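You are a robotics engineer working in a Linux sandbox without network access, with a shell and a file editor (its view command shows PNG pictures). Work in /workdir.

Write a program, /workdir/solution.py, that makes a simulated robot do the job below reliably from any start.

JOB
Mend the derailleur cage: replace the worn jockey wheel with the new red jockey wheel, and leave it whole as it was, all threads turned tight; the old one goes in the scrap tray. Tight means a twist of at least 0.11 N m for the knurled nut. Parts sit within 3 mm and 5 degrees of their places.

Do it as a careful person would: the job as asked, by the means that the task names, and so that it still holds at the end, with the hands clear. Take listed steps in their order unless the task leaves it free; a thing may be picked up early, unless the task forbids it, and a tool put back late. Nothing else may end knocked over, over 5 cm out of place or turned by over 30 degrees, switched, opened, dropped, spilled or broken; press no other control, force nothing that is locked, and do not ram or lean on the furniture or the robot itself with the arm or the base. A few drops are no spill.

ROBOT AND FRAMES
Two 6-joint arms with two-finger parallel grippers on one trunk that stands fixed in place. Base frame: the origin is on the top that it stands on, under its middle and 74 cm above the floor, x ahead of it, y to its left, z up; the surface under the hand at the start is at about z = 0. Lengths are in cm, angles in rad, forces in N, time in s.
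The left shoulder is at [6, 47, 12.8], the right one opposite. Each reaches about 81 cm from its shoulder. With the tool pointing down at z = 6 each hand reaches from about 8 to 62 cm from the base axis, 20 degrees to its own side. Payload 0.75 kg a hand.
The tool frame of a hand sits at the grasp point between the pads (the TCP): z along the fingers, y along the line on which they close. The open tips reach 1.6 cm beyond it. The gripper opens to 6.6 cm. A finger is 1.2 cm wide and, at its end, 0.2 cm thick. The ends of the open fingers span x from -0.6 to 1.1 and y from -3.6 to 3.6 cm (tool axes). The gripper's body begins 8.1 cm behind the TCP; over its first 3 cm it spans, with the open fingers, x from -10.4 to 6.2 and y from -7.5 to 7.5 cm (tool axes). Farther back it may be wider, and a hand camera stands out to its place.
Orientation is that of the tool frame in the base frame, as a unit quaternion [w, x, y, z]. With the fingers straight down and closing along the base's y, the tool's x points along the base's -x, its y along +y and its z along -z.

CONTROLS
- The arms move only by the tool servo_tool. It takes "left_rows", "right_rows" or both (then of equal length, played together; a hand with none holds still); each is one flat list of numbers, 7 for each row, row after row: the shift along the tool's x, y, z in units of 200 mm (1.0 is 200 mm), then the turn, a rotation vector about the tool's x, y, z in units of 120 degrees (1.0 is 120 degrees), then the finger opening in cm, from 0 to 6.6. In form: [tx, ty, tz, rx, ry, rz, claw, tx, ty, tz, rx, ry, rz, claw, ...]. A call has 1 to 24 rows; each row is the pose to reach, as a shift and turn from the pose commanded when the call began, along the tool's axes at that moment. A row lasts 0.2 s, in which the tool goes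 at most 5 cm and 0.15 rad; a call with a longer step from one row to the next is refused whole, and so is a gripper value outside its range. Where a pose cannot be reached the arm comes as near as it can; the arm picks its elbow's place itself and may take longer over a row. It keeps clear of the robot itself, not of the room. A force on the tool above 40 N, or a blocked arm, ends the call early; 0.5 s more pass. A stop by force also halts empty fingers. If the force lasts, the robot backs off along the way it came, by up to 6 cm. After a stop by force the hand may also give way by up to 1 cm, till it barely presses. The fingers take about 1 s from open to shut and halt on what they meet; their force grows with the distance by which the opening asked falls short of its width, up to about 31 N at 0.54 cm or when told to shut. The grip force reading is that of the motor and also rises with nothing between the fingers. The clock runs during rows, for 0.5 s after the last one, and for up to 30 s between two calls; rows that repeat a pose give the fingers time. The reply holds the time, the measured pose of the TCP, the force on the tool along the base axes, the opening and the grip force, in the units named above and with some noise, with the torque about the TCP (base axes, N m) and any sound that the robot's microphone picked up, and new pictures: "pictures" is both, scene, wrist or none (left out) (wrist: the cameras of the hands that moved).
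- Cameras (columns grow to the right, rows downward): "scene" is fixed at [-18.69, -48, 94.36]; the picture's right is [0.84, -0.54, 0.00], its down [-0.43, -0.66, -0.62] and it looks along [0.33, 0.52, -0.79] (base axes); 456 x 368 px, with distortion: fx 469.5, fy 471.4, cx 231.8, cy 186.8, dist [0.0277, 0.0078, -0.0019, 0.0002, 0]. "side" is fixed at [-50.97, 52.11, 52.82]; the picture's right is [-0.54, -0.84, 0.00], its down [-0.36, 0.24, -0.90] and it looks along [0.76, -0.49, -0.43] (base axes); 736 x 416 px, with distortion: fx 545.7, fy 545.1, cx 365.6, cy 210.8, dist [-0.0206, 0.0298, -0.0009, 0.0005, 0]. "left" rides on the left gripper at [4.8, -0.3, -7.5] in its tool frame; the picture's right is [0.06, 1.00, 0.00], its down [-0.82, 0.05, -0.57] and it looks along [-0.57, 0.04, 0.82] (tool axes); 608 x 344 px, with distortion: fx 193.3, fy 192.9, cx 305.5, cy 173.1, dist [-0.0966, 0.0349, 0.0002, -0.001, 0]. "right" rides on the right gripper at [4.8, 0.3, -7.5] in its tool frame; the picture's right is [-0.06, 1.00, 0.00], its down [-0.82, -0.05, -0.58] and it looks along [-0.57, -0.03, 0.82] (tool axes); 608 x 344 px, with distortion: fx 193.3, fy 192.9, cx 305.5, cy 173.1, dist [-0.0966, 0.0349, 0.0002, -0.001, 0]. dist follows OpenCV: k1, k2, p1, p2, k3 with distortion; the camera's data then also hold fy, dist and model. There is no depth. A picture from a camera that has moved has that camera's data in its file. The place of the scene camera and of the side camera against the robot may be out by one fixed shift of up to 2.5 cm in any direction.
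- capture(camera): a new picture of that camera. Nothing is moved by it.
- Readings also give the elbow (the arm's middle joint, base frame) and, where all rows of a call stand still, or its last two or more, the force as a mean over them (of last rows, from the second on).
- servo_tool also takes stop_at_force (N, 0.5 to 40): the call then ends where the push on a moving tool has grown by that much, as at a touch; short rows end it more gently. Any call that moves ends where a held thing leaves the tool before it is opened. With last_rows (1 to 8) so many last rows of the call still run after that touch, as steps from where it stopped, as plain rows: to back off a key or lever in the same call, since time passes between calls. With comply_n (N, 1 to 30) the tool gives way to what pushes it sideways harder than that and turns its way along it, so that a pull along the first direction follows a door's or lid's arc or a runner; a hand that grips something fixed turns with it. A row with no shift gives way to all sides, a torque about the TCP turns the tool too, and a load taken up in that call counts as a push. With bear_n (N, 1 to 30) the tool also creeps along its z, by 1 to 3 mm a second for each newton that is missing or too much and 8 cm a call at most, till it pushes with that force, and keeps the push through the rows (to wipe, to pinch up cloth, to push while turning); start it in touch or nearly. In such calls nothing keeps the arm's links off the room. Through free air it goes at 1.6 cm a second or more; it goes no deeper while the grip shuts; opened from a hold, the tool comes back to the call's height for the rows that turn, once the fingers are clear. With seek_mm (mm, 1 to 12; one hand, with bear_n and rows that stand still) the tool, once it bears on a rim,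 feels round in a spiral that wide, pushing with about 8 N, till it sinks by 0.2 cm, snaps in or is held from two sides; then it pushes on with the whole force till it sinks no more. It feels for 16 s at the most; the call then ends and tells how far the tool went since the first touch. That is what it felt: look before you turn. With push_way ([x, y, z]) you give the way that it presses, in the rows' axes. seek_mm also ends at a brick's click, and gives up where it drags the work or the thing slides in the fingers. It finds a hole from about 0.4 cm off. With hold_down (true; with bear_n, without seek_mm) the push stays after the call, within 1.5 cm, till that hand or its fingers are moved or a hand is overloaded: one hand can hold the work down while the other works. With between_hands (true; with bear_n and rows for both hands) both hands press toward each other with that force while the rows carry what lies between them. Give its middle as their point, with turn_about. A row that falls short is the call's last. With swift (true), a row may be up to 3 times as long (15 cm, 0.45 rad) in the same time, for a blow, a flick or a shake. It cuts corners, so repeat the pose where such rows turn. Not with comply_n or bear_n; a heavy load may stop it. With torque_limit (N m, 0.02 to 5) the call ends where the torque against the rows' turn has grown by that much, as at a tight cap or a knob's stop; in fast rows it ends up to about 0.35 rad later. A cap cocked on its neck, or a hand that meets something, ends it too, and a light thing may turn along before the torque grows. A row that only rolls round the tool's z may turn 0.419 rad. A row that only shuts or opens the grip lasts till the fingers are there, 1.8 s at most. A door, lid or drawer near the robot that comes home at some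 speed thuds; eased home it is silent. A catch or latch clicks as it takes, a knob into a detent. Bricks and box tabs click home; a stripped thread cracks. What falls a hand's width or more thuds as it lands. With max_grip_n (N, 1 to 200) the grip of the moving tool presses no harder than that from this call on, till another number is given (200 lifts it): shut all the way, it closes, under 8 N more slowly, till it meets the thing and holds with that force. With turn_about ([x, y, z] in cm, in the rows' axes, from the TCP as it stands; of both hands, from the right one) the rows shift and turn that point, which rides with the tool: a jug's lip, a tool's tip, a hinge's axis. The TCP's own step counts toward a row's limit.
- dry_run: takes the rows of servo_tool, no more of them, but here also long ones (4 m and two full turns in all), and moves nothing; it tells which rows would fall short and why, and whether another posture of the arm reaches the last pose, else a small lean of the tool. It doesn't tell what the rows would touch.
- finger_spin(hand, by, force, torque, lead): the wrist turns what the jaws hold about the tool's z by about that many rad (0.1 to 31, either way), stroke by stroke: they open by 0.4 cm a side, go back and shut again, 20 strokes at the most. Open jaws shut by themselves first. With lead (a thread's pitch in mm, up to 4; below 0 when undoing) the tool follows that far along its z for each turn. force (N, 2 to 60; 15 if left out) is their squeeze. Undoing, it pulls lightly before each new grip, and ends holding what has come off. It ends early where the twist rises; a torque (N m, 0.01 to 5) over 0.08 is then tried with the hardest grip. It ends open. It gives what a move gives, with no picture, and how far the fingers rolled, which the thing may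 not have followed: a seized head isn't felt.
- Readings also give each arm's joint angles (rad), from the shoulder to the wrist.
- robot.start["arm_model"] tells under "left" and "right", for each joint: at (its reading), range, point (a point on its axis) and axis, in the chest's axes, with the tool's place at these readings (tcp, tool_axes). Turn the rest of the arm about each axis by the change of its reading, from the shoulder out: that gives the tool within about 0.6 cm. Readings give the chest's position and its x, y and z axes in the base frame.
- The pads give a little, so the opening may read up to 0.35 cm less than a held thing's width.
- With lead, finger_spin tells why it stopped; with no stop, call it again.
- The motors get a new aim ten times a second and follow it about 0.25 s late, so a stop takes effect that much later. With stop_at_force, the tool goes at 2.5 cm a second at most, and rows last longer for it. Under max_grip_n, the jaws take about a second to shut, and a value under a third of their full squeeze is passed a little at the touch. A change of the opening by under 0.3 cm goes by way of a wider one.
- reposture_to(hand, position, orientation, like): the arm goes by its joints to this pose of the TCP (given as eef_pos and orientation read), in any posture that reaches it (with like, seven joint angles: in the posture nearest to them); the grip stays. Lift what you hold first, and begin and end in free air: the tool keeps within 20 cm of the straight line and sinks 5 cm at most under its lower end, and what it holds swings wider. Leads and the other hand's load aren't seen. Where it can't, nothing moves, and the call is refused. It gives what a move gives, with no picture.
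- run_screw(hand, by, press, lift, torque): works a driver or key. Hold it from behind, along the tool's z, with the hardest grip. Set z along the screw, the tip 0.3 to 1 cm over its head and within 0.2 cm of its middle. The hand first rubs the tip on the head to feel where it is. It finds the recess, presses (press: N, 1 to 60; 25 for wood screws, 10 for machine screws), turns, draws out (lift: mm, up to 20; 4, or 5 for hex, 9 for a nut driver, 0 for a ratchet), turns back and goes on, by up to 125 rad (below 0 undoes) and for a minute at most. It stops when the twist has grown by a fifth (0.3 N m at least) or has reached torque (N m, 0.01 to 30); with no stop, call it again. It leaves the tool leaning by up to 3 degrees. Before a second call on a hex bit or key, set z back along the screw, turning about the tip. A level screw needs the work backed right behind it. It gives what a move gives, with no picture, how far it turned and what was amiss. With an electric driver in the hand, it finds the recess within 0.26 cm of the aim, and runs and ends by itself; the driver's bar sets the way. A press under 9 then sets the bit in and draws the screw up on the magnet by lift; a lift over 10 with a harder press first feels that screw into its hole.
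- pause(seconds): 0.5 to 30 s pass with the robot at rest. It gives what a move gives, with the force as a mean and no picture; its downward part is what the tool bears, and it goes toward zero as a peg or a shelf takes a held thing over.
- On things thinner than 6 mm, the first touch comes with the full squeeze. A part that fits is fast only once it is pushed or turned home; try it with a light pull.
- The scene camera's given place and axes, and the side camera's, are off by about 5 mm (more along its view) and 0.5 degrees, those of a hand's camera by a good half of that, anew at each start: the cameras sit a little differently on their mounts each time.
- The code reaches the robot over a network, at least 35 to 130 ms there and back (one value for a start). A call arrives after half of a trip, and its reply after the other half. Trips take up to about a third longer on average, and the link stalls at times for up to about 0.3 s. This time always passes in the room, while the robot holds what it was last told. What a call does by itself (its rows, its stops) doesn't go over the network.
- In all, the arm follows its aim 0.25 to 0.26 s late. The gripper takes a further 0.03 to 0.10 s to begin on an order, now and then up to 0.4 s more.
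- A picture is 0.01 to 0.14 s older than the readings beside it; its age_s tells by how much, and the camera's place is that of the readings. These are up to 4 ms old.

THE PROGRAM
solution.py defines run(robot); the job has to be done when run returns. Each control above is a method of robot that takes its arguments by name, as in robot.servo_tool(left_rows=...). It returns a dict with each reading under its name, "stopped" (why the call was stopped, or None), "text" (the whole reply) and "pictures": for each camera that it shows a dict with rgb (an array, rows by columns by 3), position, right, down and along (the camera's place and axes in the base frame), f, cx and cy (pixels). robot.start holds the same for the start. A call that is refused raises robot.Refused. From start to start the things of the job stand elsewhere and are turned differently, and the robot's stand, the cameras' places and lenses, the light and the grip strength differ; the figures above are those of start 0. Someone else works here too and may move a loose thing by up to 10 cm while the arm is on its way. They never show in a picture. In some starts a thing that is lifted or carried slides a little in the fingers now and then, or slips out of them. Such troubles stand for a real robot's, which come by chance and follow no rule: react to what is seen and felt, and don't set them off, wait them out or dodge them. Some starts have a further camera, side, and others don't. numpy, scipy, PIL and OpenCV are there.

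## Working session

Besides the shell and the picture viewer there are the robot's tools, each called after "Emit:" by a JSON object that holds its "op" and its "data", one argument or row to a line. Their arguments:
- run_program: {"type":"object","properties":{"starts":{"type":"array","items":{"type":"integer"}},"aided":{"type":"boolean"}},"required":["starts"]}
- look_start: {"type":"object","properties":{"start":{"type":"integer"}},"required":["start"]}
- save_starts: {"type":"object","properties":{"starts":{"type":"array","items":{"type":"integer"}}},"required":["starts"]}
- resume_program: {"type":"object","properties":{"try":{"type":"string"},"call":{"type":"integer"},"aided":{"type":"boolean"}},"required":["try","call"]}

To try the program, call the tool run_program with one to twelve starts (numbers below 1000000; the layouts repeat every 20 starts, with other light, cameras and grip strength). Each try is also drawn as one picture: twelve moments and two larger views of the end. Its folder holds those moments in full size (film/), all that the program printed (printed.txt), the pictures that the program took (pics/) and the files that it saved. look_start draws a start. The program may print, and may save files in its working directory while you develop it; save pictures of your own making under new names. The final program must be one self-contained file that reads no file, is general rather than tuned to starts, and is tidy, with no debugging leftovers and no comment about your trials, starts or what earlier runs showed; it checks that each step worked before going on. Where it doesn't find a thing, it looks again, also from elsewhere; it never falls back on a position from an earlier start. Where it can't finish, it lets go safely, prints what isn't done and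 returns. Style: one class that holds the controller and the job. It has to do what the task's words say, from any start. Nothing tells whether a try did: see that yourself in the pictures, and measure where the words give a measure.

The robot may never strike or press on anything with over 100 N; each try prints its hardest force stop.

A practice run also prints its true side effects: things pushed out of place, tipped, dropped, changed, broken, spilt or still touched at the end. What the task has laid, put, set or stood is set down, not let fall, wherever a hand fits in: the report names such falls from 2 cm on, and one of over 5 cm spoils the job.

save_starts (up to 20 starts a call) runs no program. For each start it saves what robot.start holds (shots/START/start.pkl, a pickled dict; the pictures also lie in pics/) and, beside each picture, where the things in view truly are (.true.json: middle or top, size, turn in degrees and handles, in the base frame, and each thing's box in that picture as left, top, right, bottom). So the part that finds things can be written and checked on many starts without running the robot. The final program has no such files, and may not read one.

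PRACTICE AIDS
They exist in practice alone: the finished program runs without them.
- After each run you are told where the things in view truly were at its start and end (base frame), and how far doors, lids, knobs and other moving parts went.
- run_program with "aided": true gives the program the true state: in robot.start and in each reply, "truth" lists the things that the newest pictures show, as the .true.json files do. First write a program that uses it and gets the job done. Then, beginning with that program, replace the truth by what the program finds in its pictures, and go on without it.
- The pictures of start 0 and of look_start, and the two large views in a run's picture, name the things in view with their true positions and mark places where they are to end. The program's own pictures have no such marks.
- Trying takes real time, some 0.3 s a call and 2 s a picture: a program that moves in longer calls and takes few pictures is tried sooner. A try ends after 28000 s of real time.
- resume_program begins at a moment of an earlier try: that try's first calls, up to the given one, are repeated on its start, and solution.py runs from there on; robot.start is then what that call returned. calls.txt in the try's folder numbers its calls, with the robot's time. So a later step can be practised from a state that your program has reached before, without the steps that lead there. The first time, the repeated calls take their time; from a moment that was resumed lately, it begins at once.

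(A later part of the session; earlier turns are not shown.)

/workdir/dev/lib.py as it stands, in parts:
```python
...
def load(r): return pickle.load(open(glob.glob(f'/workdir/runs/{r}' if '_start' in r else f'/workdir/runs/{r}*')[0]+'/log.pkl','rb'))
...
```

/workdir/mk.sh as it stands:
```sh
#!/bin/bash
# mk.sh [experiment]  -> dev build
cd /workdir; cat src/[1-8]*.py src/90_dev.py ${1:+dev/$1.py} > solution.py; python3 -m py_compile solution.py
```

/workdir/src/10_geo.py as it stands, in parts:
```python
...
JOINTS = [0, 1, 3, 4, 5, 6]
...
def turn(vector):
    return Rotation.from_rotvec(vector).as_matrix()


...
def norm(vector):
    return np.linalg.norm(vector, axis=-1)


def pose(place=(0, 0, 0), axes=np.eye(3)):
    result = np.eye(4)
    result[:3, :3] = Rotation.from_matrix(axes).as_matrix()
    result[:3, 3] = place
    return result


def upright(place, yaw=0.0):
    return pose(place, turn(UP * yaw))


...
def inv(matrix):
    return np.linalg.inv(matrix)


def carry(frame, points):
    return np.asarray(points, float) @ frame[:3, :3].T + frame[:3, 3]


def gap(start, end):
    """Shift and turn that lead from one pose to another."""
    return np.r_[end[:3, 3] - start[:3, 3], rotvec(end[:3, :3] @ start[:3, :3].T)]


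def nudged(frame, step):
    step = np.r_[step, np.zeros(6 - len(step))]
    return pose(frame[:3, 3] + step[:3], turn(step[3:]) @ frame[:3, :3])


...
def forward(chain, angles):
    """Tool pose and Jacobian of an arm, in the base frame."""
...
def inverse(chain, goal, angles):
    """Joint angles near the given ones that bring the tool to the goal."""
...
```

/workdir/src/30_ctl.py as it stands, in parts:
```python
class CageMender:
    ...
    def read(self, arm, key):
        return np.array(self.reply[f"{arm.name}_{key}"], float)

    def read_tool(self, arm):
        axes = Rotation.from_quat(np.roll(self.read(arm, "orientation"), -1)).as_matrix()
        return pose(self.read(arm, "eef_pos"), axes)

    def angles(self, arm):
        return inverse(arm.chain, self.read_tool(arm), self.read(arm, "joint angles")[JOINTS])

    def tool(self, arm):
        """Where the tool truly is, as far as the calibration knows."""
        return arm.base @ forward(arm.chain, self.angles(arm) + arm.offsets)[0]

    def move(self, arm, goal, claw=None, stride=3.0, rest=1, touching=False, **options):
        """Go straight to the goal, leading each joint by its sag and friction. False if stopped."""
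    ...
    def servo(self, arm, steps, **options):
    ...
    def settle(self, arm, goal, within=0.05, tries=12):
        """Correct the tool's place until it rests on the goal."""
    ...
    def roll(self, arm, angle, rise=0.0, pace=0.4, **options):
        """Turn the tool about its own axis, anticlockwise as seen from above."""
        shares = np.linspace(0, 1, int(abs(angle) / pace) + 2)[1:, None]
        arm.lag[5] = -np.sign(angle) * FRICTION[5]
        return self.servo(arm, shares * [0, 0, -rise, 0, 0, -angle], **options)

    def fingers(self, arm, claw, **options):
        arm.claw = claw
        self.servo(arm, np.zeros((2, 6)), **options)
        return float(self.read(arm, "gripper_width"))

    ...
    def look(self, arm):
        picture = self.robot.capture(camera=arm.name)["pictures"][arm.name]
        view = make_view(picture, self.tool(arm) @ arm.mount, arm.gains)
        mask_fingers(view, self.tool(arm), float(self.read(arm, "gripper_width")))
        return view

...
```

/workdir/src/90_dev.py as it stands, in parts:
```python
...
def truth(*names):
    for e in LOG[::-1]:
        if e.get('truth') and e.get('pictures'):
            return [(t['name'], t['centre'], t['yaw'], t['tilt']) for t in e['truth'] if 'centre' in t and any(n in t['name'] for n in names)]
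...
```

```bash
cd /workdir && cat > dev/x6.py <<'E'
def experiment(j):
    a = j.right; a.claw = 0; G = j.tool(a)
    def tr(): j.look(a); return truth('nut')[0][2]
    def regrip(y, n, shut=True):
        j.fingers(a, 3); H = nudged(G, [0, 0, 0, *(G[:3, 2] * y)]); j.move(a, H); j.settle(a, H, 0.08)
        j.fingers(a, 0 if shut else 3, max_grip_n=n)
    def rows(*r, **o): j.servo(a, np.array(r, float), **o)
    def plain(n): regrip(0, n); j.roll(a, 0.8)
    def impact(n): regrip(0, n, False); a.claw = 0; j.roll(a, 1.5, pace=0.25)
    def wobble(n): regrip(0, n); rows(*[[0, 0, 0, 0.06 * (-1) ** k, 0, -0.06 * k] for k in range(1, 7)], [0, 0, 0, 0, 0, -0.4], turn_about=[0, 0, 1.2])
    def swift(n): regrip(0, n); rows([0, 0, 0, 0, 0, -0.44], [0, 0, 0, 0, 0, -0.88], swift=True)
    def side(n): regrip(0, n); rows([0, 1, 0, 0, 0, 0]); j.roll(a, 0.3, pace=.1); rows([0, -1, 0, 0, 0, 0])
    def spin(n):
        regrip(0, n); j.reply = j.robot.finger_spin(hand='right', by=-1, force=min(n, 60), torque=0.3, lead=-1); print(j.reply['text'].split('\n')[0][:200])
    print(tr())
    for n in (14, 17, 19, 200):
        for f in (plain, impact, wobble, swift, side) + ((spin,) if n == 200 else ()):
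            f(n); r = (j.read(a, 'moment')[2], float(j.read(a, 'gripper_force')), gap(G, j.tool(a))[:3]); y = tr(); print(n, f.__name__, *r, y)
            if y != -90: return
E
./mk.sh x6
```

```text
(no output)
```

Emit:
{"op": "resume_program", "data": {
  "try": "013_start3",
  "call": 49,
  "aided": true
}}

```text
start 3: the program ran to its end; ended at 258 s after 173 calls; force stops 0; side effects: none; picture: runs/015_start3/film.png
truly, at the start (base frame, cm): red jockey wheel middle [12.0, 4.2, 5.4], turned -90.0 degrees; bearing seal middle [12.0, 4.2, 6.0], turned -90.0 degrees; red jockey wheel middle [11.3, -20.3, 2.2], turned -113.0 degrees; bearing seal middle [12.0, -4.2, 6.0], turned -90.0 degrees; dust cover middle [12.0, -4.2, 6.4], turned -90.0 degrees; cage plate middle [12.0, 0.0, 7.3], turned -90.0 degrees; knurled nut middle [12.0, 4.2, 7.7], turned -90.0 degrees; knurled nut middle [12.0, -4.2, 7.7], turned -90.0 degrees; worn jockey wheel middle [12.0, -4.2, 5.4], turned -90.0 degrees; scrap tray top [12.0, 28.0, 0.4], turned -90.0 degrees; leaflet middle [42.4, -11.7, 13.3], turned -106.0 degrees; wheel rest middle [11.3, -20.3, 0.9], turned -113.0 degrees; scrap tray middle [12.0, 28.0, 1.5], turned -90.0 degrees; oil can middle [49.8, 43.1, 9.3], turned -104.0 degrees
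truly, at the end (base frame, cm): red jockey wheel middle [12.0, 4.2, 5.4], turned -90.0 degrees; bearing seal middle [12.0, 4.2, 6.0], turned -90.0 degrees; red jockey wheel middle [11.3, -20.3, 2.2], turned -113.0 degrees; bearing seal middle [12.0, -4.2, 6.0], turned -90.0 degrees; dust cover middle [12.0, -4.2, 6.4], turned -90.0 degrees; cage plate middle [12.1, 0.0, 7.3], turned -90.0 degrees; knurled nut middle [12.0, 4.2, 7.7], turned -90.0 degrees; knurled nut middle [12.0, -4.2, 7.8], turned -42.0 degrees; worn jockey wheel middle [12.0, -4.2, 5.4], turned -90.0 degrees; scrap tray top [12.0, 28.0, 0.4], turned -90.0 degrees; wheel rest middle [11.3, -20.3, 0.9], turned -113.0 degrees; scrap tray middle [12.0, 28.0, 1.5], turned -90.0 degrees; leaflet middle [42.4, -11.7, 13.3], turned -106.0 degrees; oil can middle [49.8, 43.1, 9.3], turned -104.0 degrees
-90.0
14 plain -0.14 12.4 [-0.34 -0.43 -0.04] -90.0
14 impact -0.09 10.9 [0.1  0.08 0.09] -90.0
14 wobble -0.18 12.3 [-0.14 -0.08 -0.13] -90.0
14 swift -0.21 11.4 [-0.35 -0.48 -0.03] -90.0
14 side -0.08 11.8 [-0.03 -0.01  0.03] -90.0
17 plain -0.13 13.3 [-0.31 -0.4  -0.04] -90.0
17 impact -0.08 14.7 [ 0.06 -0.41 -0.11] -90.0
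17 wobble -0.12 15.1 [-0.1  -0.08 -0.01] -90.0
17 swift -0.25 14.0 [-0.31 -0.41 -0.05] -90.0
17 side -0.1 15.9 [-0.24 -0.1  -0.03] -90.0
19 plain -0.29 21.2 [-0.49 -0.53  0.02] -90.0
19 impact -0.09 21.5 [ 0.01 -0.63  0.03] -90.0
19 wobble -0.07 21.0 [ 0.01 -0.03 -0.09] -90.0
19 swift -0.07 20.9 [ 0.02 -0.08 -0.01] -90.0
19 side -0.08 21.7 [ 0.02  0.   -0.02] -90.0
200 plain -0.09 21.4 [ 0.01 -0.09 -0.04] -90.0
200 impact -0.07 21.0 [ 0.08 -0.04 -0.03] -90.0
200 wobble -0.04 21.2 [ 0.   -0.01  0.08] -90.0
200 swift -0.03 20.3 [ 0.08 -0.01 -0.07] -90.0
200 side -0.03 21.0 [ 0.04 -0.    0.02] -90.0
t: 258.2
200 spin -0.01 0.1 [ 0.05 -0.17 -0.07] -90.0
calls 174 pics 24 cpu 2
```

```bash
cd /workdir && python3 - <<'E'
exec(open('dev/lib.py').read())
L=load('015_start3')
for i,e in enumerate(L):
    if e.get('pictures') and i>2:
        p=L[i-1]; print(i,p['tag'],p['right_contact_force'],p['right_moment'],p['right_gripper_width'],p['right_gripper_force'],[t['yaw'] for t in e['truth'] if 'nut' in t['name']])
print(L[-2]['text'])
E
```

```text
Traceback (most recent call last):
  File "<stdin>", line 5, in <module>
KeyError: 'right_contact_force'
```

```bash
cd /workdir && python3 - <<'E'
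exec(open('dev/lib.py').read())
L=load('015_start3')
for i,e in enumerate(L):
    if e.get('pictures') and i>4:
        p=L[i-1]; print(i,p['tag'],p['right_contact_force'],p['right_moment'],p['right_gripper_width'],p['right_gripper_force'],[t['yaw'] for t in e['truth'] if 'nut' in t['name']])
print([l for l in L[-2]['text'].split('\n') if not l.startswith(('left','right','chest'))])
E
```

```text
14 plain/roll [-1.5, -8.8, 6.7] [-0.06, -0.14, -0.14] 1.65 12.4 [-90.0, -90.0]
21 impact/roll [-0.5, -1.1, -0.2] [-0.08, -0.01, -0.09] 1.81 10.9 [-90.0, -90.0]
26 wobble/rows [-1.6, -1.7, 6.0] [-0.12, -0.04, -0.18] 1.82 12.3 [-90.0, -90.0]
36 swift/rows [-2.0, -11.7, 7.5] [-0.1, -0.07, -0.21] 1.65 11.4 [-90.0, -86.0]
46 side/rows [0.2, 2.7, 1.6] [-0.12, -0.05, -0.08] 1.82 11.8 [-90.0, -86.0]
51 plain/roll [-1.4, -4.9, 4.2] [-0.01, -0.01, -0.13] 1.69 13.3 [-90.0, -86.0]
59 impact/roll [0.3, -4.5, 4.1] [-0.13, 0.03, -0.08] 1.77 14.7 [-90.0, -86.0]
67 wobble/rows [0.5, -0.6, 4.3] [-0.12, -0.03, -0.12] 1.82 15.1 [-90.0, -86.0]
80 swift/rows [-2.5, -11.1, 7.1] [0.06, -0.04, -0.25] 1.69 14.0 [-90.0, -85.0]
90 side/rows [-1.4, 0.3, 0.2] [-0.12, -0.01, -0.1] 1.79 15.9 [-90.0, -85.0]
99 plain/roll [-2.5, -15.0, 6.4] [0.04, -0.05, -0.29] 1.52 21.2 [-90.0, -84.0]
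107 impact/roll [0.5, -3.0, -1.6] [-0.16, 0.04, -0.09] 1.61 21.5 [-90.0, -53.0]
114 wobble/rows [0.7, 2.0, 3.2] [-0.13, -0.02, -0.07] 1.79 21.0 [-90.0, -26.0]
119 swift/rows [1.2, 1.8, -0.3] [0.0, -0.08, -0.07] 1.81 20.9 [-90.0, 23.0]
134 side/rows [-0.8, 2.4, 0.2] [-0.09, 0.01, -0.08] 1.81 21.7 [-90.0, 40.0]
139 plain/roll [0.9, 1.7, 0.9] [-0.06, -0.05, -0.09] 1.79 21.4 [-90.0, 85.0]
145 impact/roll [-0.7, -4.0, 2.0] [-0.04, 0.01, -0.07] 1.77 21.0 [-90.0, 170.0]
150 wobble/rows [-0.9, -3.9, 4.9] [-0.12, 0.02, -0.04] 1.77 21.2 [-90.0, -168.0]
157 swift/rows [-1.7, -5.0, 1.6] [-0.01, -0.06, -0.03] 1.81 20.3 [-90.0, -116.0]
165 side/rows [-0.3, 1.9, 2.4] [-0.16, 0.03, -0.03] 1.81 21.0 [-90.0, -99.0]
173 spin [-0.4, -0.9, -0.4] [0.0, -0.01, -0.01] 2.89 0.1 [-90.0, -42.0]
['t: 258.2', 'fingers rolled: -0.995', 'strokes: 1']
```

```bash
cd /workdir && grep -m2 -n "grip_nut/fingers" runs/013_start2/out.txt | cut -c1-200; cat > dev/x7.py <<'E'
def experiment(j):
    a = j.right; a.claw = 0; G = j.tool(a)
    def tr(): j.look(a); return truth('nut')[-1][2]
    def regrip(y, n):
        j.fingers(a, 3); H = nudged(G, [0, 0, 0, *(G[:3, 2] * y)]); j.move(a, H); j.settle(a, H, 0.08)
        j.fingers(a, 0, max_grip_n=n)
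    def step(s):
        j.servo(a, np.array([[0, 0, 0, 0, 0, -s]])); return j.read(a, 'moment')[2]
    def back():
        regrip(0, 200); o = []
        for s in np.repeat([0.004, 0.006, 0.008, 0.010, 0.013, 0.016, 0.02, 0.025, 0.03], 1):
            m = np.mean([step(s) for k in range(5)][1:]); o.append('%.3f/%d' % (-m, tr()))
        print('   back', *o)
    def fwd(n):
        regrip(0, n); j.roll(a, -0.3, pace=0.02)
        m = [step(-0.02) for k in range(24)]
        print('fwd', n, 'g', j.read(a, 'gripper_force'), np.reshape(m, (-1, 4)).mean(1).round(3).tolist(), tr())
    print(tr()); back()
    for n in (8, 13, 21, 200):
        fwd(n); back()
E
./mk.sh x7
```

```text
49:51 _aside/take_off/unscrew/grip_nut/fingers r 67.4 [ 0.06 -4.22  9.05] tilt [ 0.  -0.1] yaw -0 F [-1.3 -3.1  0.7] Mz 0.05 w 1.77 g 32.8 
54:56 _aside/take_off/unscrew/grip_nut/fingers r 75.3 [ 0.02 -4.25  9.05] tilt [-0.1  0. ] yaw -0 F [-1.4  1.6  3.4] Mz -0.02 w 1.77 g 33.0 
```

Emit:
{"op": "resume_program", "data": {
  "try": "013_start2",
  "call": 51,
  "aided": true
}}

```text
start 2: the program ran to its end; ended at 389 s after 417 calls; force stops 0; side effects: cage nut is still touched; picture: runs/016_start2/film.png
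truly, at the start (base frame, cm): red jockey wheel middle [12.0, 4.2, 5.4], turned -90.0 degrees; bearing seal middle [12.0, 4.2, 6.0], turned -90.0 degrees; red jockey wheel middle [16.7, -26.3, 2.2], turned -97.0 degrees; bearing seal middle [12.0, -4.2, 6.0], turned -90.0 degrees; cage plate middle [12.0, 0.0, 7.3], turned -90.0 degrees; knurled nut middle [12.0, 4.2, 7.7], turned -90.0 degrees; knurled nut middle [12.0, -4.2, 7.7], turned -90.0 degrees; worn jockey wheel middle [12.0, -4.2, 5.4], turned -90.0 degrees; scrap tray top [12.0, 28.0, 0.4], turned -90.0 degrees; leaflet middle [41.5, -12.0, 13.3], turned -78.0 degrees; oil can middle [49.8, 43.1, 9.3], turned -104.0 degrees; wheel rest middle [16.7, -26.3, 0.9], turned -97.0 degrees; scrap tray middle [12.0, 28.0, 1.5], turned -90.0 degrees
truly, at the end (base frame, cm): red jockey wheel middle [12.0, 4.2, 5.4], turned -90.0 degrees; bearing seal middle [12.0, 4.2, 6.0], turned -90.0 degrees; red jockey wheel middle [16.7, -26.3, 2.2], turned -97.0 degrees; bearing seal middle [12.0, -4.2, 6.0], turned -90.0 degrees; cage plate middle [12.0, 0.0, 7.3], turned -90.0 degrees; knurled nut middle [12.0, 4.2, 7.7], turned -90.0 degrees; knurled nut middle [12.0, -4.2, 7.7], turned -56.0 degrees; worn jockey wheel middle [12.0, -4.2, 5.4], turned -90.0 degrees; scrap tray top [12.0, 28.0, 0.4], turned -90.0 degrees; scrap tray middle [12.0, 28.0, 1.5], turned -90.0 degrees; wheel rest middle [16.7, -26.3, 0.9], turned -97.0 degrees; leaflet middle [41.5, -12.0, 13.3], turned -78.0 degrees; oil can middle [49.8, 43.1, 9.3], turned -104.0 degrees
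-90.0
   back 0.133/-90 0.133/-90 0.203/-90 0.227/-88 0.242/-86 0.247/-84 0.198/-84 0.210/-80 0.158/-72
fwd 8 g 7.3 [0.073, 0.062, 0.078, 0.102, 0.092, 0.095] -72.0
   back 0.050/-72 0.138/-71 0.110/-69 0.115/-67 0.080/-63 0.068/-58 0.060/-53 0.058/-46 0.073/-37
fwd 13 g 11.5 [0.058, 0.062, 0.07, 0.1, 0.112, 0.122] -69.0
   back 0.092/-68 0.112/-67 0.075/-65 0.062/-62 0.073/-58 0.062/-53 0.052/-48 0.055/-40 0.050/-32
fwd 21 g 19.5 [0.07, 0.048, 0.055, 0.068, 0.108, 0.12] -73.0
   back 0.115/-73 0.100/-72 0.120/-70 0.110/-67 0.083/-64 0.040/-59 0.048/-53 0.038/-46 0.060/-38
fwd 200 g 33.0 [0.073, 0.058, 0.098, 0.09, 0.148, 0.19] -79.0
   back 0.088/-79 0.095/-79 0.140/-79 0.122/-79 0.175/-78 0.163/-75 0.130/-71 0.105/-64 0.053/-56
calls 418 pics 52 cpu 3
```

```bash
cd /workdir && cat > dev/x7.py <<'E'
def experiment(j):
    a = j.right; a.claw = 0; G = j.tool(a)
    def tr(): j.look(a); return truth('nut')[-1][2]
    def regrip(y, n):
        j.fingers(a, 3); H = nudged(G, [0, 0, 0, *(G[:3, 2] * y)]); j.move(a, H); j.settle(a, H, 0.08)
        j.fingers(a, 0, max_grip_n=n)
    def step(s, **o):
        j.servo(a, np.array([[0, 0, 0, 0, 0, -s]]), **o); return j.read(a, 'moment')[2]
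    def back():
        regrip(0, 200); j.roll(a, np.radians(-50 - tr()), pace=0.2); return tr()
    print('back', back())
    regrip(0, 200); o = []
    for k in range(16):
        m = np.mean([step(-0.025) for k in range(3)]); o.append('%.3f/%d' % (m, tr()))
    print('fwd', *o)
    for n in (17, 21, 200):
        for name, count, size, pace in (('slow', 3, .4, .03), ('mid', 3, .4, .1), ('fast', 4, .4, .41), ('jerk', 7, .2, .41)):
            b = back(); o = []
            for k in range(count):
                if k == 0 or size > .3 or k % 2 == 0: regrip(0, n)
                j.roll(a, -size, pace=pace); m = j.read(a, 'moment')[2]; d = norm(gap(G, j.tool(a))[:2]); g = j.read(a, 'gripper_force')
                o.append('%.2f/%.2f/%d' % (m, d, tr()))
            print(n, g, name, b, *o)
E
./mk.sh x7
```

```text
(no output)
```

Emit:
{"op": "resume_program", "data": {
  "try": "013_start2",
  "call": 51,
  "aided": true
}}

```text
start 2: the program ran to its end; ended at 592 s after 537 calls; force stops 0; side effects: cage nut is still touched; picture: runs/017_start2/film.png
truly, at the start (base frame, cm): red jockey wheel middle [12.0, 4.2, 5.4], turned -90.0 degrees; bearing seal middle [12.0, 4.2, 6.0], turned -90.0 degrees; red jockey wheel middle [16.7, -26.3, 2.2], turned -97.0 degrees; bearing seal middle [12.0, -4.2, 6.0], turned -90.0 degrees; cage plate middle [12.0, 0.0, 7.3], turned -90.0 degrees; knurled nut middle [12.0, 4.2, 7.7], turned -90.0 degrees; knurled nut middle [12.0, -4.2, 7.7], turned -90.0 degrees; worn jockey wheel middle [12.0, -4.2, 5.4], turned -90.0 degrees; scrap tray top [12.0, 28.0, 0.4], turned -90.0 degrees; leaflet middle [41.5, -12.0, 13.3], turned -78.0 degrees; oil can middle [49.8, 43.1, 9.3], turned -104.0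 degrees; wheel rest middle [16.7, -26.3, 0.9], turned -97.0 degrees; scrap tray middle [12.0, 28.0, 1.5], turned -90.0 degrees
truly, at the end (base frame, cm): red jockey wheel middle [12.0, 4.2, 5.4], turned -90.0 degrees; bearing seal middle [12.0, 4.2, 6.0], turned -90.0 degrees; red jockey wheel middle [16.7, -26.3, 2.2], turned -97.0 degrees; bearing seal middle [12.0, -4.2, 6.0], turned -90.0 degrees; cage plate middle [12.0, 0.0, 7.3], turned -90.0 degrees; knurled nut middle [12.0, 4.2, 7.7], turned -90.0 degrees; knurled nut middle [12.0, -4.2, 7.7], turned -90.0 degrees; worn jockey wheel middle [12.0, -4.2, 5.4], turned -90.0 degrees; scrap tray top [12.0, 28.0, 0.4], turned -90.0 degrees; scrap tray middle [12.0, 28.0, 1.5], turned -90.0 degrees; wheel rest middle [16.7, -26.3, 0.9], turned -97.0 degrees; leaflet middle [41.5, -12.0, 13.3], turned -78.0 degrees; oil can middle [49.8, 43.1, 9.3], turned -104.0 degrees
back -54.0
fwd 0.043/-58 0.067/-63 0.120/-67 0.113/-71 0.160/-74 0.170/-76 0.170/-77 0.180/-79 0.207/-81 0.227/-84 0.207/-87 0.230/-90 0.217/-90 0.233/-90 0.247/-90 0.233/-90
17 16.4 slow -55.0 0.08/0.07/-69 0.12/0.08/-70 0.08/0.13/-70
17 14.6 mid -50.0 0.14/0.07/-70 0.12/0.13/-71 0.07/0.11/-72
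17 14.7 fast -50.0 0.10/0.06/-70 0.09/0.05/-72 0.07/0.05/-73 0.08/0.18/-73
17 16.1 jerk -51.0 0.05/0.01/-61 0.09/0.03/-70 0.10/0.03/-72 0.05/0.05/-72 0.09/0.02/-73 0.09/0.09/-73 0.11/0.03/-73
21 17.8 slow -50.0 0.11/0.05/-70 0.08/0.08/-72 0.08/0.04/-73
21 18.0 mid -50.0 0.13/0.05/-71 0.13/0.06/-74 0.12/0.19/-75
21 19.2 fast -51.0 0.12/0.07/-70 0.10/0.06/-74 0.10/0.06/-76 0.10/0.06/-77
21 19.5 jerk -51.0 0.06/0.02/-61 0.11/0.04/-70 0.10/0.05/-74 0.12/0.07/-74 0.09/0.21/-75 0.13/0.23/-75 0.08/0.04/-75
200 33.6 slow -51.0 0.12/0.05/-72 0.19/0.09/-84 0.19/0.05/-90
200 33.1 mid -55.0 0.14/0.08/-76 0.19/0.05/-90 0.24/0.07/-90
200 33.2 fast -54.0 0.16/0.08/-75 0.25/0.06/-89 0.24/0.08/-90 0.23/0.07/-90
200 33.0 jerk -55.0 0.05/0.04/-66 0.18/0.06/-75 0.23/0.06/-84 0.24/0.09/-90 0.18/0.06/-90 0.20/0.12/-90 0.23/0.20/-90
calls 538 pics 95 cpu 6
```

```bash
cd /workdir && cat > dev/x8.py <<'E'
def experiment(j):
    a = j.right; a.claw = 0; G = j.tool(a)
    def tr(): j.look(a); return truth('nut')[-1][2]
    def regrip(y=0, off=(0, 0, 0), shut=True):
        j.fingers(a, 3); H = nudged(G, [0, 0, 0, *(-G[:3, 2] * y)]) @ pose(off); j.move(a, H); j.settle(a, H, 0.08)
        if shut: j.fingers(a, 0)
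    def rows(*r, **o): j.servo(a, np.array(r, float), **o)
    def note():
        d = (inv(j.tool(a)) @ G)[:3, 3]
        return '%.2f/%.2f/%.2f/%d' % (j.read(a, 'moment')[2], d[0], j.read(a, 'gripper_width'), tr())
    def back(**k):
        o = []
        while tr() < -68 and len(o) < 8:
            regrip(**k); rows([0, 0, 0, 0, 0, -0.44], [0, 0, 0, 0, 0, -0.7], swift=True) if len(o) or tr() < -78 else j.roll(a, 0.3); o.append(note())
        print('   back', *o)
    def test(name, f, n=4, **k):
        o = [tr()]
        regrip(); j.roll(a, np.radians(-78 - tr()), pace=0.2); o.append(note())
        for _ in range(n): regrip(**k); f(); o.append(note())
        print(name, *o); back()
    back()
    test('slow', lambda: j.roll(a, -0.4, pace=.04))
    test('fast', lambda: j.roll(a, -0.4, pace=.41))
    test('long', lambda: j.roll(a, -1.2, pace=.41))
    test('swift', lambda: rows([0, 0, 0, 0, 0, 0.44], [0, 0, 0, 0, 0, 0.88], swift=True))
    test('deep', lambda: j.roll(a, -0.4, pace=.41), off=(0, 0, 0.22))
    test('x-0.4', lambda: j.roll(a, -0.4, pace=.41), off=(-0.4, 0, 0))
    test('x+0.3', lambda: j.roll(a, -0.4, pace=.41), off=(0.3, 0, 0))
    def impact(): a.claw = 0; j.roll(a, -1.2, pace=0.25)
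    test('impact', impact, shut=False)
    def spin(): j.reply = j.robot.finger_spin(hand='right', by=1, force=60, torque=0.3, lead=1)
    test('spin', spin)
E
./mk.sh x8
```

```text
(no output)
```

Emit:
{"op": "resume_program", "data": {
  "try": "013_start3",
  "call": 49,
  "aided": true
}}

```text
start 3: the program ran to its end; ended at 1211 s after 1182 calls; force stops 0; side effects: cage nut is still touched; picture: runs/018_start3/film.png
truly, at the start (base frame, cm): red jockey wheel middle [12.0, 4.2, 5.4], turned -90.0 degrees; bearing seal middle [12.0, 4.2, 6.0], turned -90.0 degrees; red jockey wheel middle [11.3, -20.3, 2.2], turned -113.0 degrees; bearing seal middle [12.0, -4.2, 6.0], turned -90.0 degrees; dust cover middle [12.0, -4.2, 6.4], turned -90.0 degrees; cage plate middle [12.0, 0.0, 7.3], turned -90.0 degrees; knurled nut middle [12.0, 4.2, 7.7], turned -90.0 degrees; knurled nut middle [12.0, -4.2, 7.7], turned -90.0 degrees; worn jockey wheel middle [12.0, -4.2, 5.4], turned -90.0 degrees; scrap tray top [12.0, 28.0, 0.4], turned -90.0 degrees; leaflet middle [42.4, -11.7, 13.3], turned -106.0 degrees; wheel rest middle [11.3, -20.3, 0.9], turned -113.0 degrees; scrap tray middle [12.0, 28.0, 1.5], turned -90.0 degrees; oil can middle [49.8, 43.1, 9.3], turned -104.0 degrees
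truly, at the end (base frame, cm): red jockey wheel middle [12.0, 4.2, 5.4], turned -90.0 degrees; bearing seal middle [12.0, 4.2, 6.0], turned -90.0 degrees; red jockey wheel middle [11.3, -20.3, 2.2], turned -113.0 degrees; bearing seal middle [12.0, -4.2, 6.0], turned -90.0 degrees; dust cover middle [12.0, -4.2, 6.4], turned -90.0 degrees; cage plate middle [11.9, 0.0, 7.3], turned -90.0 degrees; knurled nut middle [12.0, 4.2, 7.7], turned -90.0 degrees; knurled nut middle [12.0, -4.2, 7.7], turned -89.0 degrees; worn jockey wheel middle [12.0, -4.2, 5.4], turned -90.0 degrees; scrap tray top [12.0, 28.0, 0.4], turned -90.0 degrees; wheel rest middle [11.3, -20.3, 0.9], turned -113.0 degrees; scrap tray middle [12.0, 28.0, 1.5], turned -90.0 degrees; leaflet middle [42.4, -11.7, 13.3], turned -106.0 degrees; oil can middle [49.8, 43.1, 9.3], turned -104.0 degrees
   back -0.21/-0.46/1.71/-90 -0.18/-0.40/1.73/-89 -0.17/-0.42/1.73/-89 -0.03/-0.41/1.73/-89 -0.13/-0.42/1.73/-89 -0.07/-0.42/1.73/-89 -0.12/-0.44/1.71/-89 -0.16/-0.43/1.73/-89
fast -89.0 -0.17/-0.04/1.79/-89 0.19/-0.17/1.79/-89 0.14/-0.17/1.79/-89 0.14/-0.41/1.73/-90 0.12/-0.26/1.77/-90
   back -0.19/-0.46/1.69/-90 -0.11/-0.46/1.69/-90 -0.14/-0.45/1.71/-90 -0.15/-0.45/1.71/-90 -0.13/-0.47/1.69/-90 -0.15/0.02/1.79/-90 -0.18/-0.45/1.71/-90 -0.14/-0.46/1.69/-90
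long -90.0 -0.20/-0.01/1.81/-90 0.32/-0.85/1.37/-90 0.20/-0.88/1.31/-90 0.32/-0.87/1.37/-90 0.24/-0.83/1.35/-90
   back -0.16/-0.48/1.71/-90 -0.18/-0.46/1.69/-90 -0.10/-0.42/1.71/-90 -0.15/-0.46/1.69/-90 -0.16/-0.45/1.69/-90 -0.16/-0.45/1.69/-90 -0.06/-0.47/1.69/-90 -0.12/-0.45/1.69/-90
swift -90.0 -0.16/-0.11/1.81/-90 0.26/-0.57/1.61/-90 0.14/-0.64/1.58/-90 0.15/0.04/1.81/-90 0.21/-0.59/1.61/-90
   back -0.15/-0.43/1.71/-90 -0.14/-0.42/1.73/-89 -0.02/-0.44/1.71/-89 -0.11/-0.43/1.73/-89 -0.13/-0.43/1.73/-89 -0.10/-0.43/1.71/-89 -0.12/-0.42/1.73/-89 -0.09/-0.46/1.71/-89
deep -89.0 -0.14/0.03/1.79/-89 0.12/-0.27/1.77/-89 0.17/-0.15/1.79/-89 0.13/-0.23/1.77/-89 0.22/0.08/1.81/-89
   back -0.12/-0.43/1.73/-89 -0.11/-0.42/1.73/-89 -0.13/-0.43/1.73/-89 -0.12/-0.44/1.73/-89 -0.13/-0.43/1.71/-89 -0.13/-0.43/1.73/-89 -0.16/-0.46/1.71/-89 -0.07/-0.43/1.71/-89
x-0.4 -89.0 -0.18/0.04/1.79/-89 0.21/0.68/1.81/-89 0.20/0.52/1.82/-89 0.17/0.56/1.82/-89 0.16/0.30/1.82/-89
   back -0.20/-0.42/1.73/-89 -0.10/-0.42/1.71/-89 -0.15/-0.08/1.79/-89 -0.11/-0.44/1.73/-89 -0.14/-0.43/1.73/-89 -0.19/-0.40/1.73/-89 -0.15/-0.41/1.73/-88 -0.19/-0.38/1.73/-88
x+0.3 -88.0 -0.15/0.02/1.79/-88 0.19/-0.68/1.52/-88 0.21/-0.54/1.63/-88 0.18/-0.48/1.67/-88 0.17/-0.50/1.67/-88
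   back -0.19/-0.38/1.73/-88 -0.13/-0.41/1.73/-88 -0.20/-0.41/1.73/-88 -0.22/-0.40/1.73/-88 -0.20/-0.43/1.73/-88 -0.16/-0.42/1.73/-88 -0.19/-0.41/1.73/-88 -0.16/-0.43/1.73/-88
impact -88.0 -0.22/0.07/1.79/-88 0.20/-0.91/1.27/-89 0.24/-0.87/1.35/-90 0.28/-0.87/1.37/-90 0.20/-0.88/1.35/-90
   back -0.16/-0.45/1.69/-90 -0.10/-0.46/1.69/-90 -0.13/-0.45/1.69/-90 -0.14/-0.43/1.69/-90 -0.17/-0.46/1.69/-90 -0.11/-0.43/1.71/-90 -0.12/-0.43/1.71/-89 -0.11/-0.44/1.71/-89
spin -89.0 -0.14/0.02/1.79/-89 0.05/-0.28/2.91/-90 0.04/-0.29/2.83/-90 -0.01/-0.45/2.91/-90 0.07/-0.53/2.89/-90
   back -0.10/-0.45/1.71/-90 -0.16/-0.44/1.69/-90 -0.12/0.11/1.79/-90 -0.13/-0.44/1.71/-90 -0.16/-0.47/1.69/-90 -0.15/-0.42/1.73/-89 -0.11/-0.43/1.73/-89 -0.08/-0.43/1.73/-89
calls 1183 pics 245 cpu 16
```

```bash
cd /workdir && for s in 1 15 5 2; do grep "unscrew/roll" runs/013_start$s/out.txt | head -3 | cut -c1-170; done; cat > dev/x9.py <<'E'
def experiment(j):
    a = j.right; a.claw = 0; G = j.tool(a)
    def rows(*r, **o): j.servo(a, np.array(r, float), **o)
    j.fingers(a, 6.6); j.roll(a, np.pi / 2); G = G @ upright([0, 0, 0], -np.pi / 2)
    H = G @ pose([0, 0, 2 + 3.2]); j.move(a, H, stride=.5); j.settle(a, H, .1); j.look(a)
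    j.fingers(a, 0)
    for k in range(20):
        j.move(a, H @ pose([0, 0, -0.25 * (k + 1)]), touching=True, rest=0) if 0 else rows([0, 0, -0.25, 0, 0, 0])
        print('depth %.2f' % (3.2 + (inv(H) @ j.tool(a))[2, 3]), j.read(a, 'contact_force'), j.read(a, 'gripper_width'), j.read(a, 'gripper_force'))
        if j.read(a, 'gripper_width') < 4: break
E
./mk.sh x9
```

```text
50 attempt/put_aside/take_off/unscrew/roll r 70.2 [-0.15 -4.24  9.08] tilt [-0.2 -0.2] yaw 180 F [ 0.8 -1.2 -0.3] Mz -0.01 w 1.77 g 26.2 
52 attempt/put_aside/take_off/unscrew/roll r 73.6 [-0.04 -4.14  9.28] tilt [0.1 0.2] yaw 1 F [-0.5  0.  -0.8] Mz 0.0 w 2.96 g 0.1 
64 attempt/put_aside/take_off/unscrew/roll r 87.3 [-0.17 -4.25  9.09] tilt [-0.3 -0.2] yaw 180 F [-0.9 -1.2  5.3] Mz -0.07 w 1.77 g 25.4 
47 attempt/put_aside/take_off/unscrew/roll r 65.8 [ 0.65 -4.26  8.91] tilt [0.3 0. ] yaw 178 F [ 1.6  5.9 -0.5] Mz -0.06 w 1.6 g 27.4 
49 attempt/put_aside/take_off/unscrew/roll r 69.3 [ 0.44 -4.48  8.96] tilt [-0.1 -0.7] yaw -0 F [ 0.7  1.8 -0.8] Mz -0.01 w 3.0 g 0.1 
54 attempt/put_aside/take_off/unscrew/roll r 75.7 [-0.02 -4.23  9.21] tilt [-0.1 -0.2] yaw 179 F [-0.4 -1.7 -0.5] Mz -0.07 w 1.75 g 27.5 
48 attempt/put_aside/take_off/unscrew/roll r 67.4 [ 0.7  -4.33  8.98] tilt [0.3 0. ] yaw 178 F [ 2.4  3.4 -0.1] Mz -0.07 w 1.62 g 21.8 
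50 attempt/put_aside/take_off/unscrew/roll r 70.8 [ 0.05 -4.36  8.94] tilt [-0.2 -0.3] yaw 1 F [0.5 0.4 0.2] Mz 0.04 w 3.03 g 0.1 
54 attempt/put_aside/take_off/unscrew/roll r 76.2 [-0.08 -4.29  9.18] tilt [ 0.1 -0.2] yaw 179 F [ 0.3 -2.   1. ] Mz -0.03 w 1.8 g 22.6 
52 attempt/put_aside/take_off/unscrew/roll r 69.7 [-0.13 -4.23  9.14] tilt [-0.2 -0.1] yaw 180 F [-0.4 -3.3 -0.1] Mz -0.08 w 1.77 g 32.6 
54 attempt/put_aside/take_off/unscrew/roll r 73.1 [-0.12 -4.01  9.32] tilt [-0.1  0.4] yaw 1 F [-0.5 -0.7 -1. ] Mz 0.03 w 2.97 g 0.0 
57 attempt/put_aside/take_off/unscrew/roll r 77.5 [-0.1  -4.26  9.07] tilt [-0.2  0. ] yaw 179 F [-1.6  0.7  3.1] Mz -0.06 w 1.77 g 32.8 
```

Emit:
{"op": "resume_program", "data": {
  "try": "013_start3",
  "call": 49,
  "aided": true
}}

```text
start 3: the program ran to its end; ended at 91 s after 28 calls; force stops 0; side effects: cage wheel worn is still touched; picture: runs/019_start3/film.png
truly, at the start (base frame, cm): red jockey wheel middle [12.0, 4.2, 5.4], turned -90.0 degrees; bearing seal middle [12.0, 4.2, 6.0], turned -90.0 degrees; red jockey wheel middle [11.3, -20.3, 2.2], turned -113.0 degrees; bearing seal middle [12.0, -4.2, 6.0], turned -90.0 degrees; dust cover middle [12.0, -4.2, 6.4], turned -90.0 degrees; cage plate middle [12.0, 0.0, 7.3], turned -90.0 degrees; knurled nut middle [12.0, 4.2, 7.7], turned -90.0 degrees; knurled nut middle [12.0, -4.2, 7.7], turned -90.0 degrees; worn jockey wheel middle [12.0, -4.2, 5.4], turned -90.0 degrees; scrap tray top [12.0, 28.0, 0.4], turned -90.0 degrees; leaflet middle [42.4, -11.7, 13.3], turned -106.0 degrees; wheel rest middle [11.3, -20.3, 0.9], turned -113.0 degrees; scrap tray middle [12.0, 28.0, 1.5], turned -90.0 degrees; oil can middle [49.8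, 43.1, 9.3], turned -104.0 degrees
truly, at the end (base frame, cm): red jockey wheel middle [12.0, 4.2, 5.4], turned -90.0 degrees; bearing seal middle [12.0, 4.2, 6.0], turned -90.0 degrees; red jockey wheel middle [11.3, -20.3, 2.2], turned -113.0 degrees; bearing seal middle [12.0, -4.2, 6.1], turned -91.0 degrees; dust cover middle [12.0, -4.2, 6.5], turned -91.0 degrees; cage plate middle [12.0, 0.1, 7.4], turned -90.0 degrees; knurled nut middle [12.0, 4.2, 7.7], turned -90.0 degrees; knurled nut middle [12.0, -4.2, 7.7], turned -90.0 degrees; worn jockey wheel middle [12.0, -4.2, 5.5], turned -91.0 degrees; scrap tray top [12.0, 28.0, 0.4], turned -90.0 degrees; wheel rest middle [11.3, -20.3, 0.9], turned -113.0 degrees; scrap tray middle [12.0, 28.0, 1.5], turned -90.0 degrees; leaflet middle [42.4, -11.7, 13.3], turned -106.0 degrees; oil can middle [49.8, 43.1, 9.3], turned -104.0 degrees
depth 3.35 [ 1.7  2.8 -2. ] 4.64 20.8
depth 3.31 [ 1.9  4.3 -2.8] 4.64 20.7
depth 3.26 [ 2.9  4.4 -7.1] 4.64 20.6
depth 3.25 [  2.6   6.8 -12.3] 4.64 20.5
depth 3.21 [  2.7   6.9 -13.9] 4.65 20.7
depth 3.19 [  4.7   8.2 -13.4] 4.65 21.0
depth 3.11 [  4.    7.2 -14.3] 4.67 21.0
depth 3.02 [  3.7   6.1 -16. ] 4.69 21.2
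depth 2.94 [  3.8   6.9 -15.9] 4.71 21.6
depth 2.89 [  2.8   6.9 -15.5] 4.73 21.4
depth 2.76 [  3.4   5.6 -16.5] 4.75 21.0
depth 2.64 [  2.4   4.  -17.3] 4.77 20.8
depth 2.49 [  2.3   2.8 -17.7] 4.81 20.8
depth 2.46 [  3.1   4.5 -18.3] 4.81 21.0
depth 2.34 [  1.5   5.  -20.5] 4.83 21.0
depth 2.17 [  1.4   2.1 -19.2] 4.86 21.3
depth 2.05 [  2.9   3.  -19.1] 4.88 20.7
depth 1.96 [  0.9   2.9 -19.6] 4.9 21.0
depth 1.92 [  3.1   4.5 -22.3] 4.9 21.1
depth 1.85 [  3.1   6.  -29. ] 4.9 21.0
calls 29 pics 3 cpu 0
```

```bash
cd /workdir && cat > dev/a10.py <<'E'
exec(open('/workdir/dev/lib.py').read())
S=load('013_start3')[0]
model=S['arm_model']['right']; chest=pose(S['chest position'],np.array(S['chest axes']).T)
axes=np.array(model['axis'])[JOINTS]@chest[:3,:3].T
chain=Record(angles=np.array(model['at'])[JOINTS],points=carry(chest,model['point'])[JOINTS],axes=axes/norm(axes)[:,None],tool=chest@pose(model['tcp'],np.array(model['tool_axes']).T))
def st(e):
    T=pose(e['right_eef_pos'],Rotation.from_quat(np.roll(e['right_orientation'],-1)).as_matrix()); q=inverse(chain,T,np.array(e['right_joint angles'])[JOINTS]); J=forward(chain,q)[1]
    return T,q,J.T@np.r_[e['right_contact_force'],100*np.array(e['right_moment'])]
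X=[];Y=[]
for r in ('015_start3','018_start3','019_start3','013_start2'):
    L=[e for e in load(r) if 'right_eef_pos' in e]
    for a,b in zip(L,L[1:]):
        if b['fn']=='servo_tool' and 'right_rows' in b['args'] and not b['stopped']:
            row=np.array(b['args']['right_rows'][-7:])
            if norm(row[:3])*20>2: continue
            T,q,t=st(a); T2,q2,t2=st(b)
            if norm(row[3:5])>1e-6 and abs(row[5])>.1: continue
            qc=inverse(chain,T@pose(row[:3]*20,turn(row[3:6]*np.radians(120))),q2)
            X.append(q2-qc);Y.append(t2-t)
X=np.array(X);Y=np.array(Y)
for k in range(6):
    m=abs(X[:,k])<.1; x,y=X[m,k],Y[m,k]; print(k,(x@y)/(x@x),(y@y)/(x@y),np.corrcoef(x,y)[0,1],x.std())
print(q,forward(chain,q)[1])
E
python3 dev/a10.py
```

```text
0 2836.7456198520777 36861.40067146353 0.27744964969716174 0.0036634846904886886
1 3330.8429100885182 82371.38962740928 0.20142013995430663 0.006303069895238716
2 11717.29214874809 31042.858186830068 0.6141756800847873 0.005830001669444161
3 1619.9636207752108 18977.099612023707 0.291657686508395 0.003054269081551988
4 7297.570442955449 13980.05278210752 0.7229750606113524 0.007239263793106969
5 678.5430458952515 1329.0433209871205 0.7139613331901995 0.007857944587588601
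[ 1.11 -0.45  2.09 -0.01  1.5  -0.  ] [[-19.88   3.31  -9.85 -17.85  -8.87   0.01]
 [ 10.     6.67 -19.87   8.84 -17.9   -0.01]
 [  0.   -22.25 -29.89  -0.12   0.03   0.  ]
 [  0.    -0.9   -0.9    0.44  -0.9    0.  ]
 [  0.     0.44   0.44   0.89   0.44  -0.  ]
 [  1.     0.     0.    -0.07  -0.01  -1.  ]]
```

```bash
cd /workdir && cat > dev/x9.py <<'E'
def experiment(j):
    a = j.right; a.claw = 0
    C = j.read_tool(a); X = []; Y = []
    for axis, size in ((0, .6), (1, .8), (2, .4), (3, .02), (4, .02)):
        for s in (1, 1, -1, -1, -1, -1, 1, 1) * 2:
            step = np.eye(6)[axis] * size * s; j.servo(a, np.array([step] * 3)); C = C @ nudged(np.eye(4), step)
            q = j.angles(a); X.append(q - inverse(a.chain, C, inverse(a.chain, C, q))); Y.append(forward(a.chain, q)[1].T @ np.r_[j.read(a, 'contact_force'), 100 * j.read(a, 'moment')])
    X = np.array(X); Y = np.array(Y); X -= X.mean(0); Y -= Y.mean(0)
    for x, y in zip(X.T, Y.T): print('%.0f %.0f %.3f %.4f' % ((x @ y) / (x @ x), (y @ y) / (x @ y), np.corrcoef(x, y)[0, 1], x.std()))
E
./mk.sh x9
```

```text
(no output)
```

Emit:
{"op": "resume_program", "data": {
  "try": "013_start2",
  "call": 51
}}

```text
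start 2: the program ran to its end; ended at 162 s after 82 calls; force stops 0; side effects: cage nut is still touched; picture: runs/020_start2/film.png
truly, at the start (base frame, cm): red jockey wheel middle [12.0, 4.2, 5.4], turned -90.0 degrees; bearing seal middle [12.0, 4.2, 6.0], turned -90.0 degrees; red jockey wheel middle [16.7, -26.3, 2.2], turned -97.0 degrees; bearing seal middle [12.0, -4.2, 6.0], turned -90.0 degrees; cage plate middle [12.0, 0.0, 7.3], turned -90.0 degrees; knurled nut middle [12.0, 4.2, 7.7], turned -90.0 degrees; knurled nut middle [12.0, -4.2, 7.7], turned -90.0 degrees; worn jockey wheel middle [12.0, -4.2, 5.4], turned -90.0 degrees; scrap tray top [12.0, 28.0, 0.4], turned -90.0 degrees; leaflet middle [41.5, -12.0, 13.3], turned -78.0 degrees; oil can middle [49.8, 43.1, 9.3], turned -104.0 degrees; wheel rest middle [16.7, -26.3, 0.9], turned -97.0 degrees; scrap tray middle [12.0, 28.0, 1.5], turned -90.0 degrees
truly, at the end (base frame, cm): red jockey wheel middle [12.0, 4.2, 5.4], turned -90.0 degrees; bearing seal middle [12.0, 4.2, 6.0], turned -90.0 degrees; red jockey wheel middle [16.7, -26.3, 2.2], turned -97.0 degrees; bearing seal middle [12.0, -4.2, 6.0], turned -90.0 degrees; cage plate middle [12.0, 0.0, 7.3], turned -90.0 degrees; knurled nut middle [12.0, 4.2, 7.7], turned -90.0 degrees; knurled nut middle [12.0, -4.2, 7.7], turned -90.0 degrees; worn jockey wheel middle [12.0, -4.2, 5.4], turned -90.0 degrees; scrap tray top [12.0, 28.0, 0.4], turned -90.0 degrees; scrap tray middle [12.0, 28.0, 1.5], turned -90.0 degrees; wheel rest middle [16.7, -26.3, 0.9], turned -97.0 degrees; leaflet middle [41.5, -12.0, 13.3], turned -78.0 degrees; oil can middle [49.8, 43.1, 9.3], turned -104.0 degrees
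5789 10467 0.744 0.0068
2319 137271 0.130 0.0071
15462 22423 0.830 0.0104
3845 6957 0.743 0.0049
7347 12092 0.779 0.0152
654 1524 0.655 0.0056
calls 83 pics 2 cpu 1
```

```bash
cd /workdir && cat > dev/x8.py <<'E'
def experiment(j):
    a = j.right; a.claw = 0; G = j.tool(a)
    def tr(): j.look(a); return truth('nut')[-1][2]
    def regrip(y=0, off=(0, 0, 0), shut=0):
        j.fingers(a, 3); H = nudged(G, [0, 0, 0, *(-G[:3, 2] * y)]) @ pose(off); j.move(a, H); j.settle(a, H, 0.06)
        j.fingers(a, shut)
    def rows(*r, **o): j.servo(a, np.array(r, float), **o)
    def note():
        d = (inv(j.tool(a)) @ G)[:3, 3]
        return 'F%s M%.2f d%s w%.2f' % ((j.read(a, 'contact_force') @ j.tool(a)[:3, :3]).round(0), j.read(a, 'moment')[2], d, j.read(a, 'gripper_width'))
    def wedge(way, d, p, c=0, size=.5, pace=.15, y=0):
        regrip(1.3 - way * size / 2, (d, 0, 0), 0.7); y0 = tr(); rows([-p / 2, way * y / 2, -c / 2, 0, 0, 0], [-p, way * y, -c, 0, 0, 0]); n = note()
        j.roll(a, way * size, pace=pace); print(way, d, p, c, y, '|', n, '|', note(), y0, tr())
    for d, p in ((.5, .4), (.5, .7), (.65, .7), (.65, 1), (.8, .8), (.8, 1.1), (.8, 1.3)):
        wedge(1, d, p)
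        if tr() > -75: break
    for d, p in ((0, 0), (.5, .4), (.5, .7), (.65, .7), (.65, 1), (.8, .8), (.8, 1.1)):
        for k in range(3): wedge(-1, d, p)
        for k in range(3):
            if tr() < -75: wedge(1, .7, 1, size=.4)
E
./mk.sh x8
```

```text
(no output)
```

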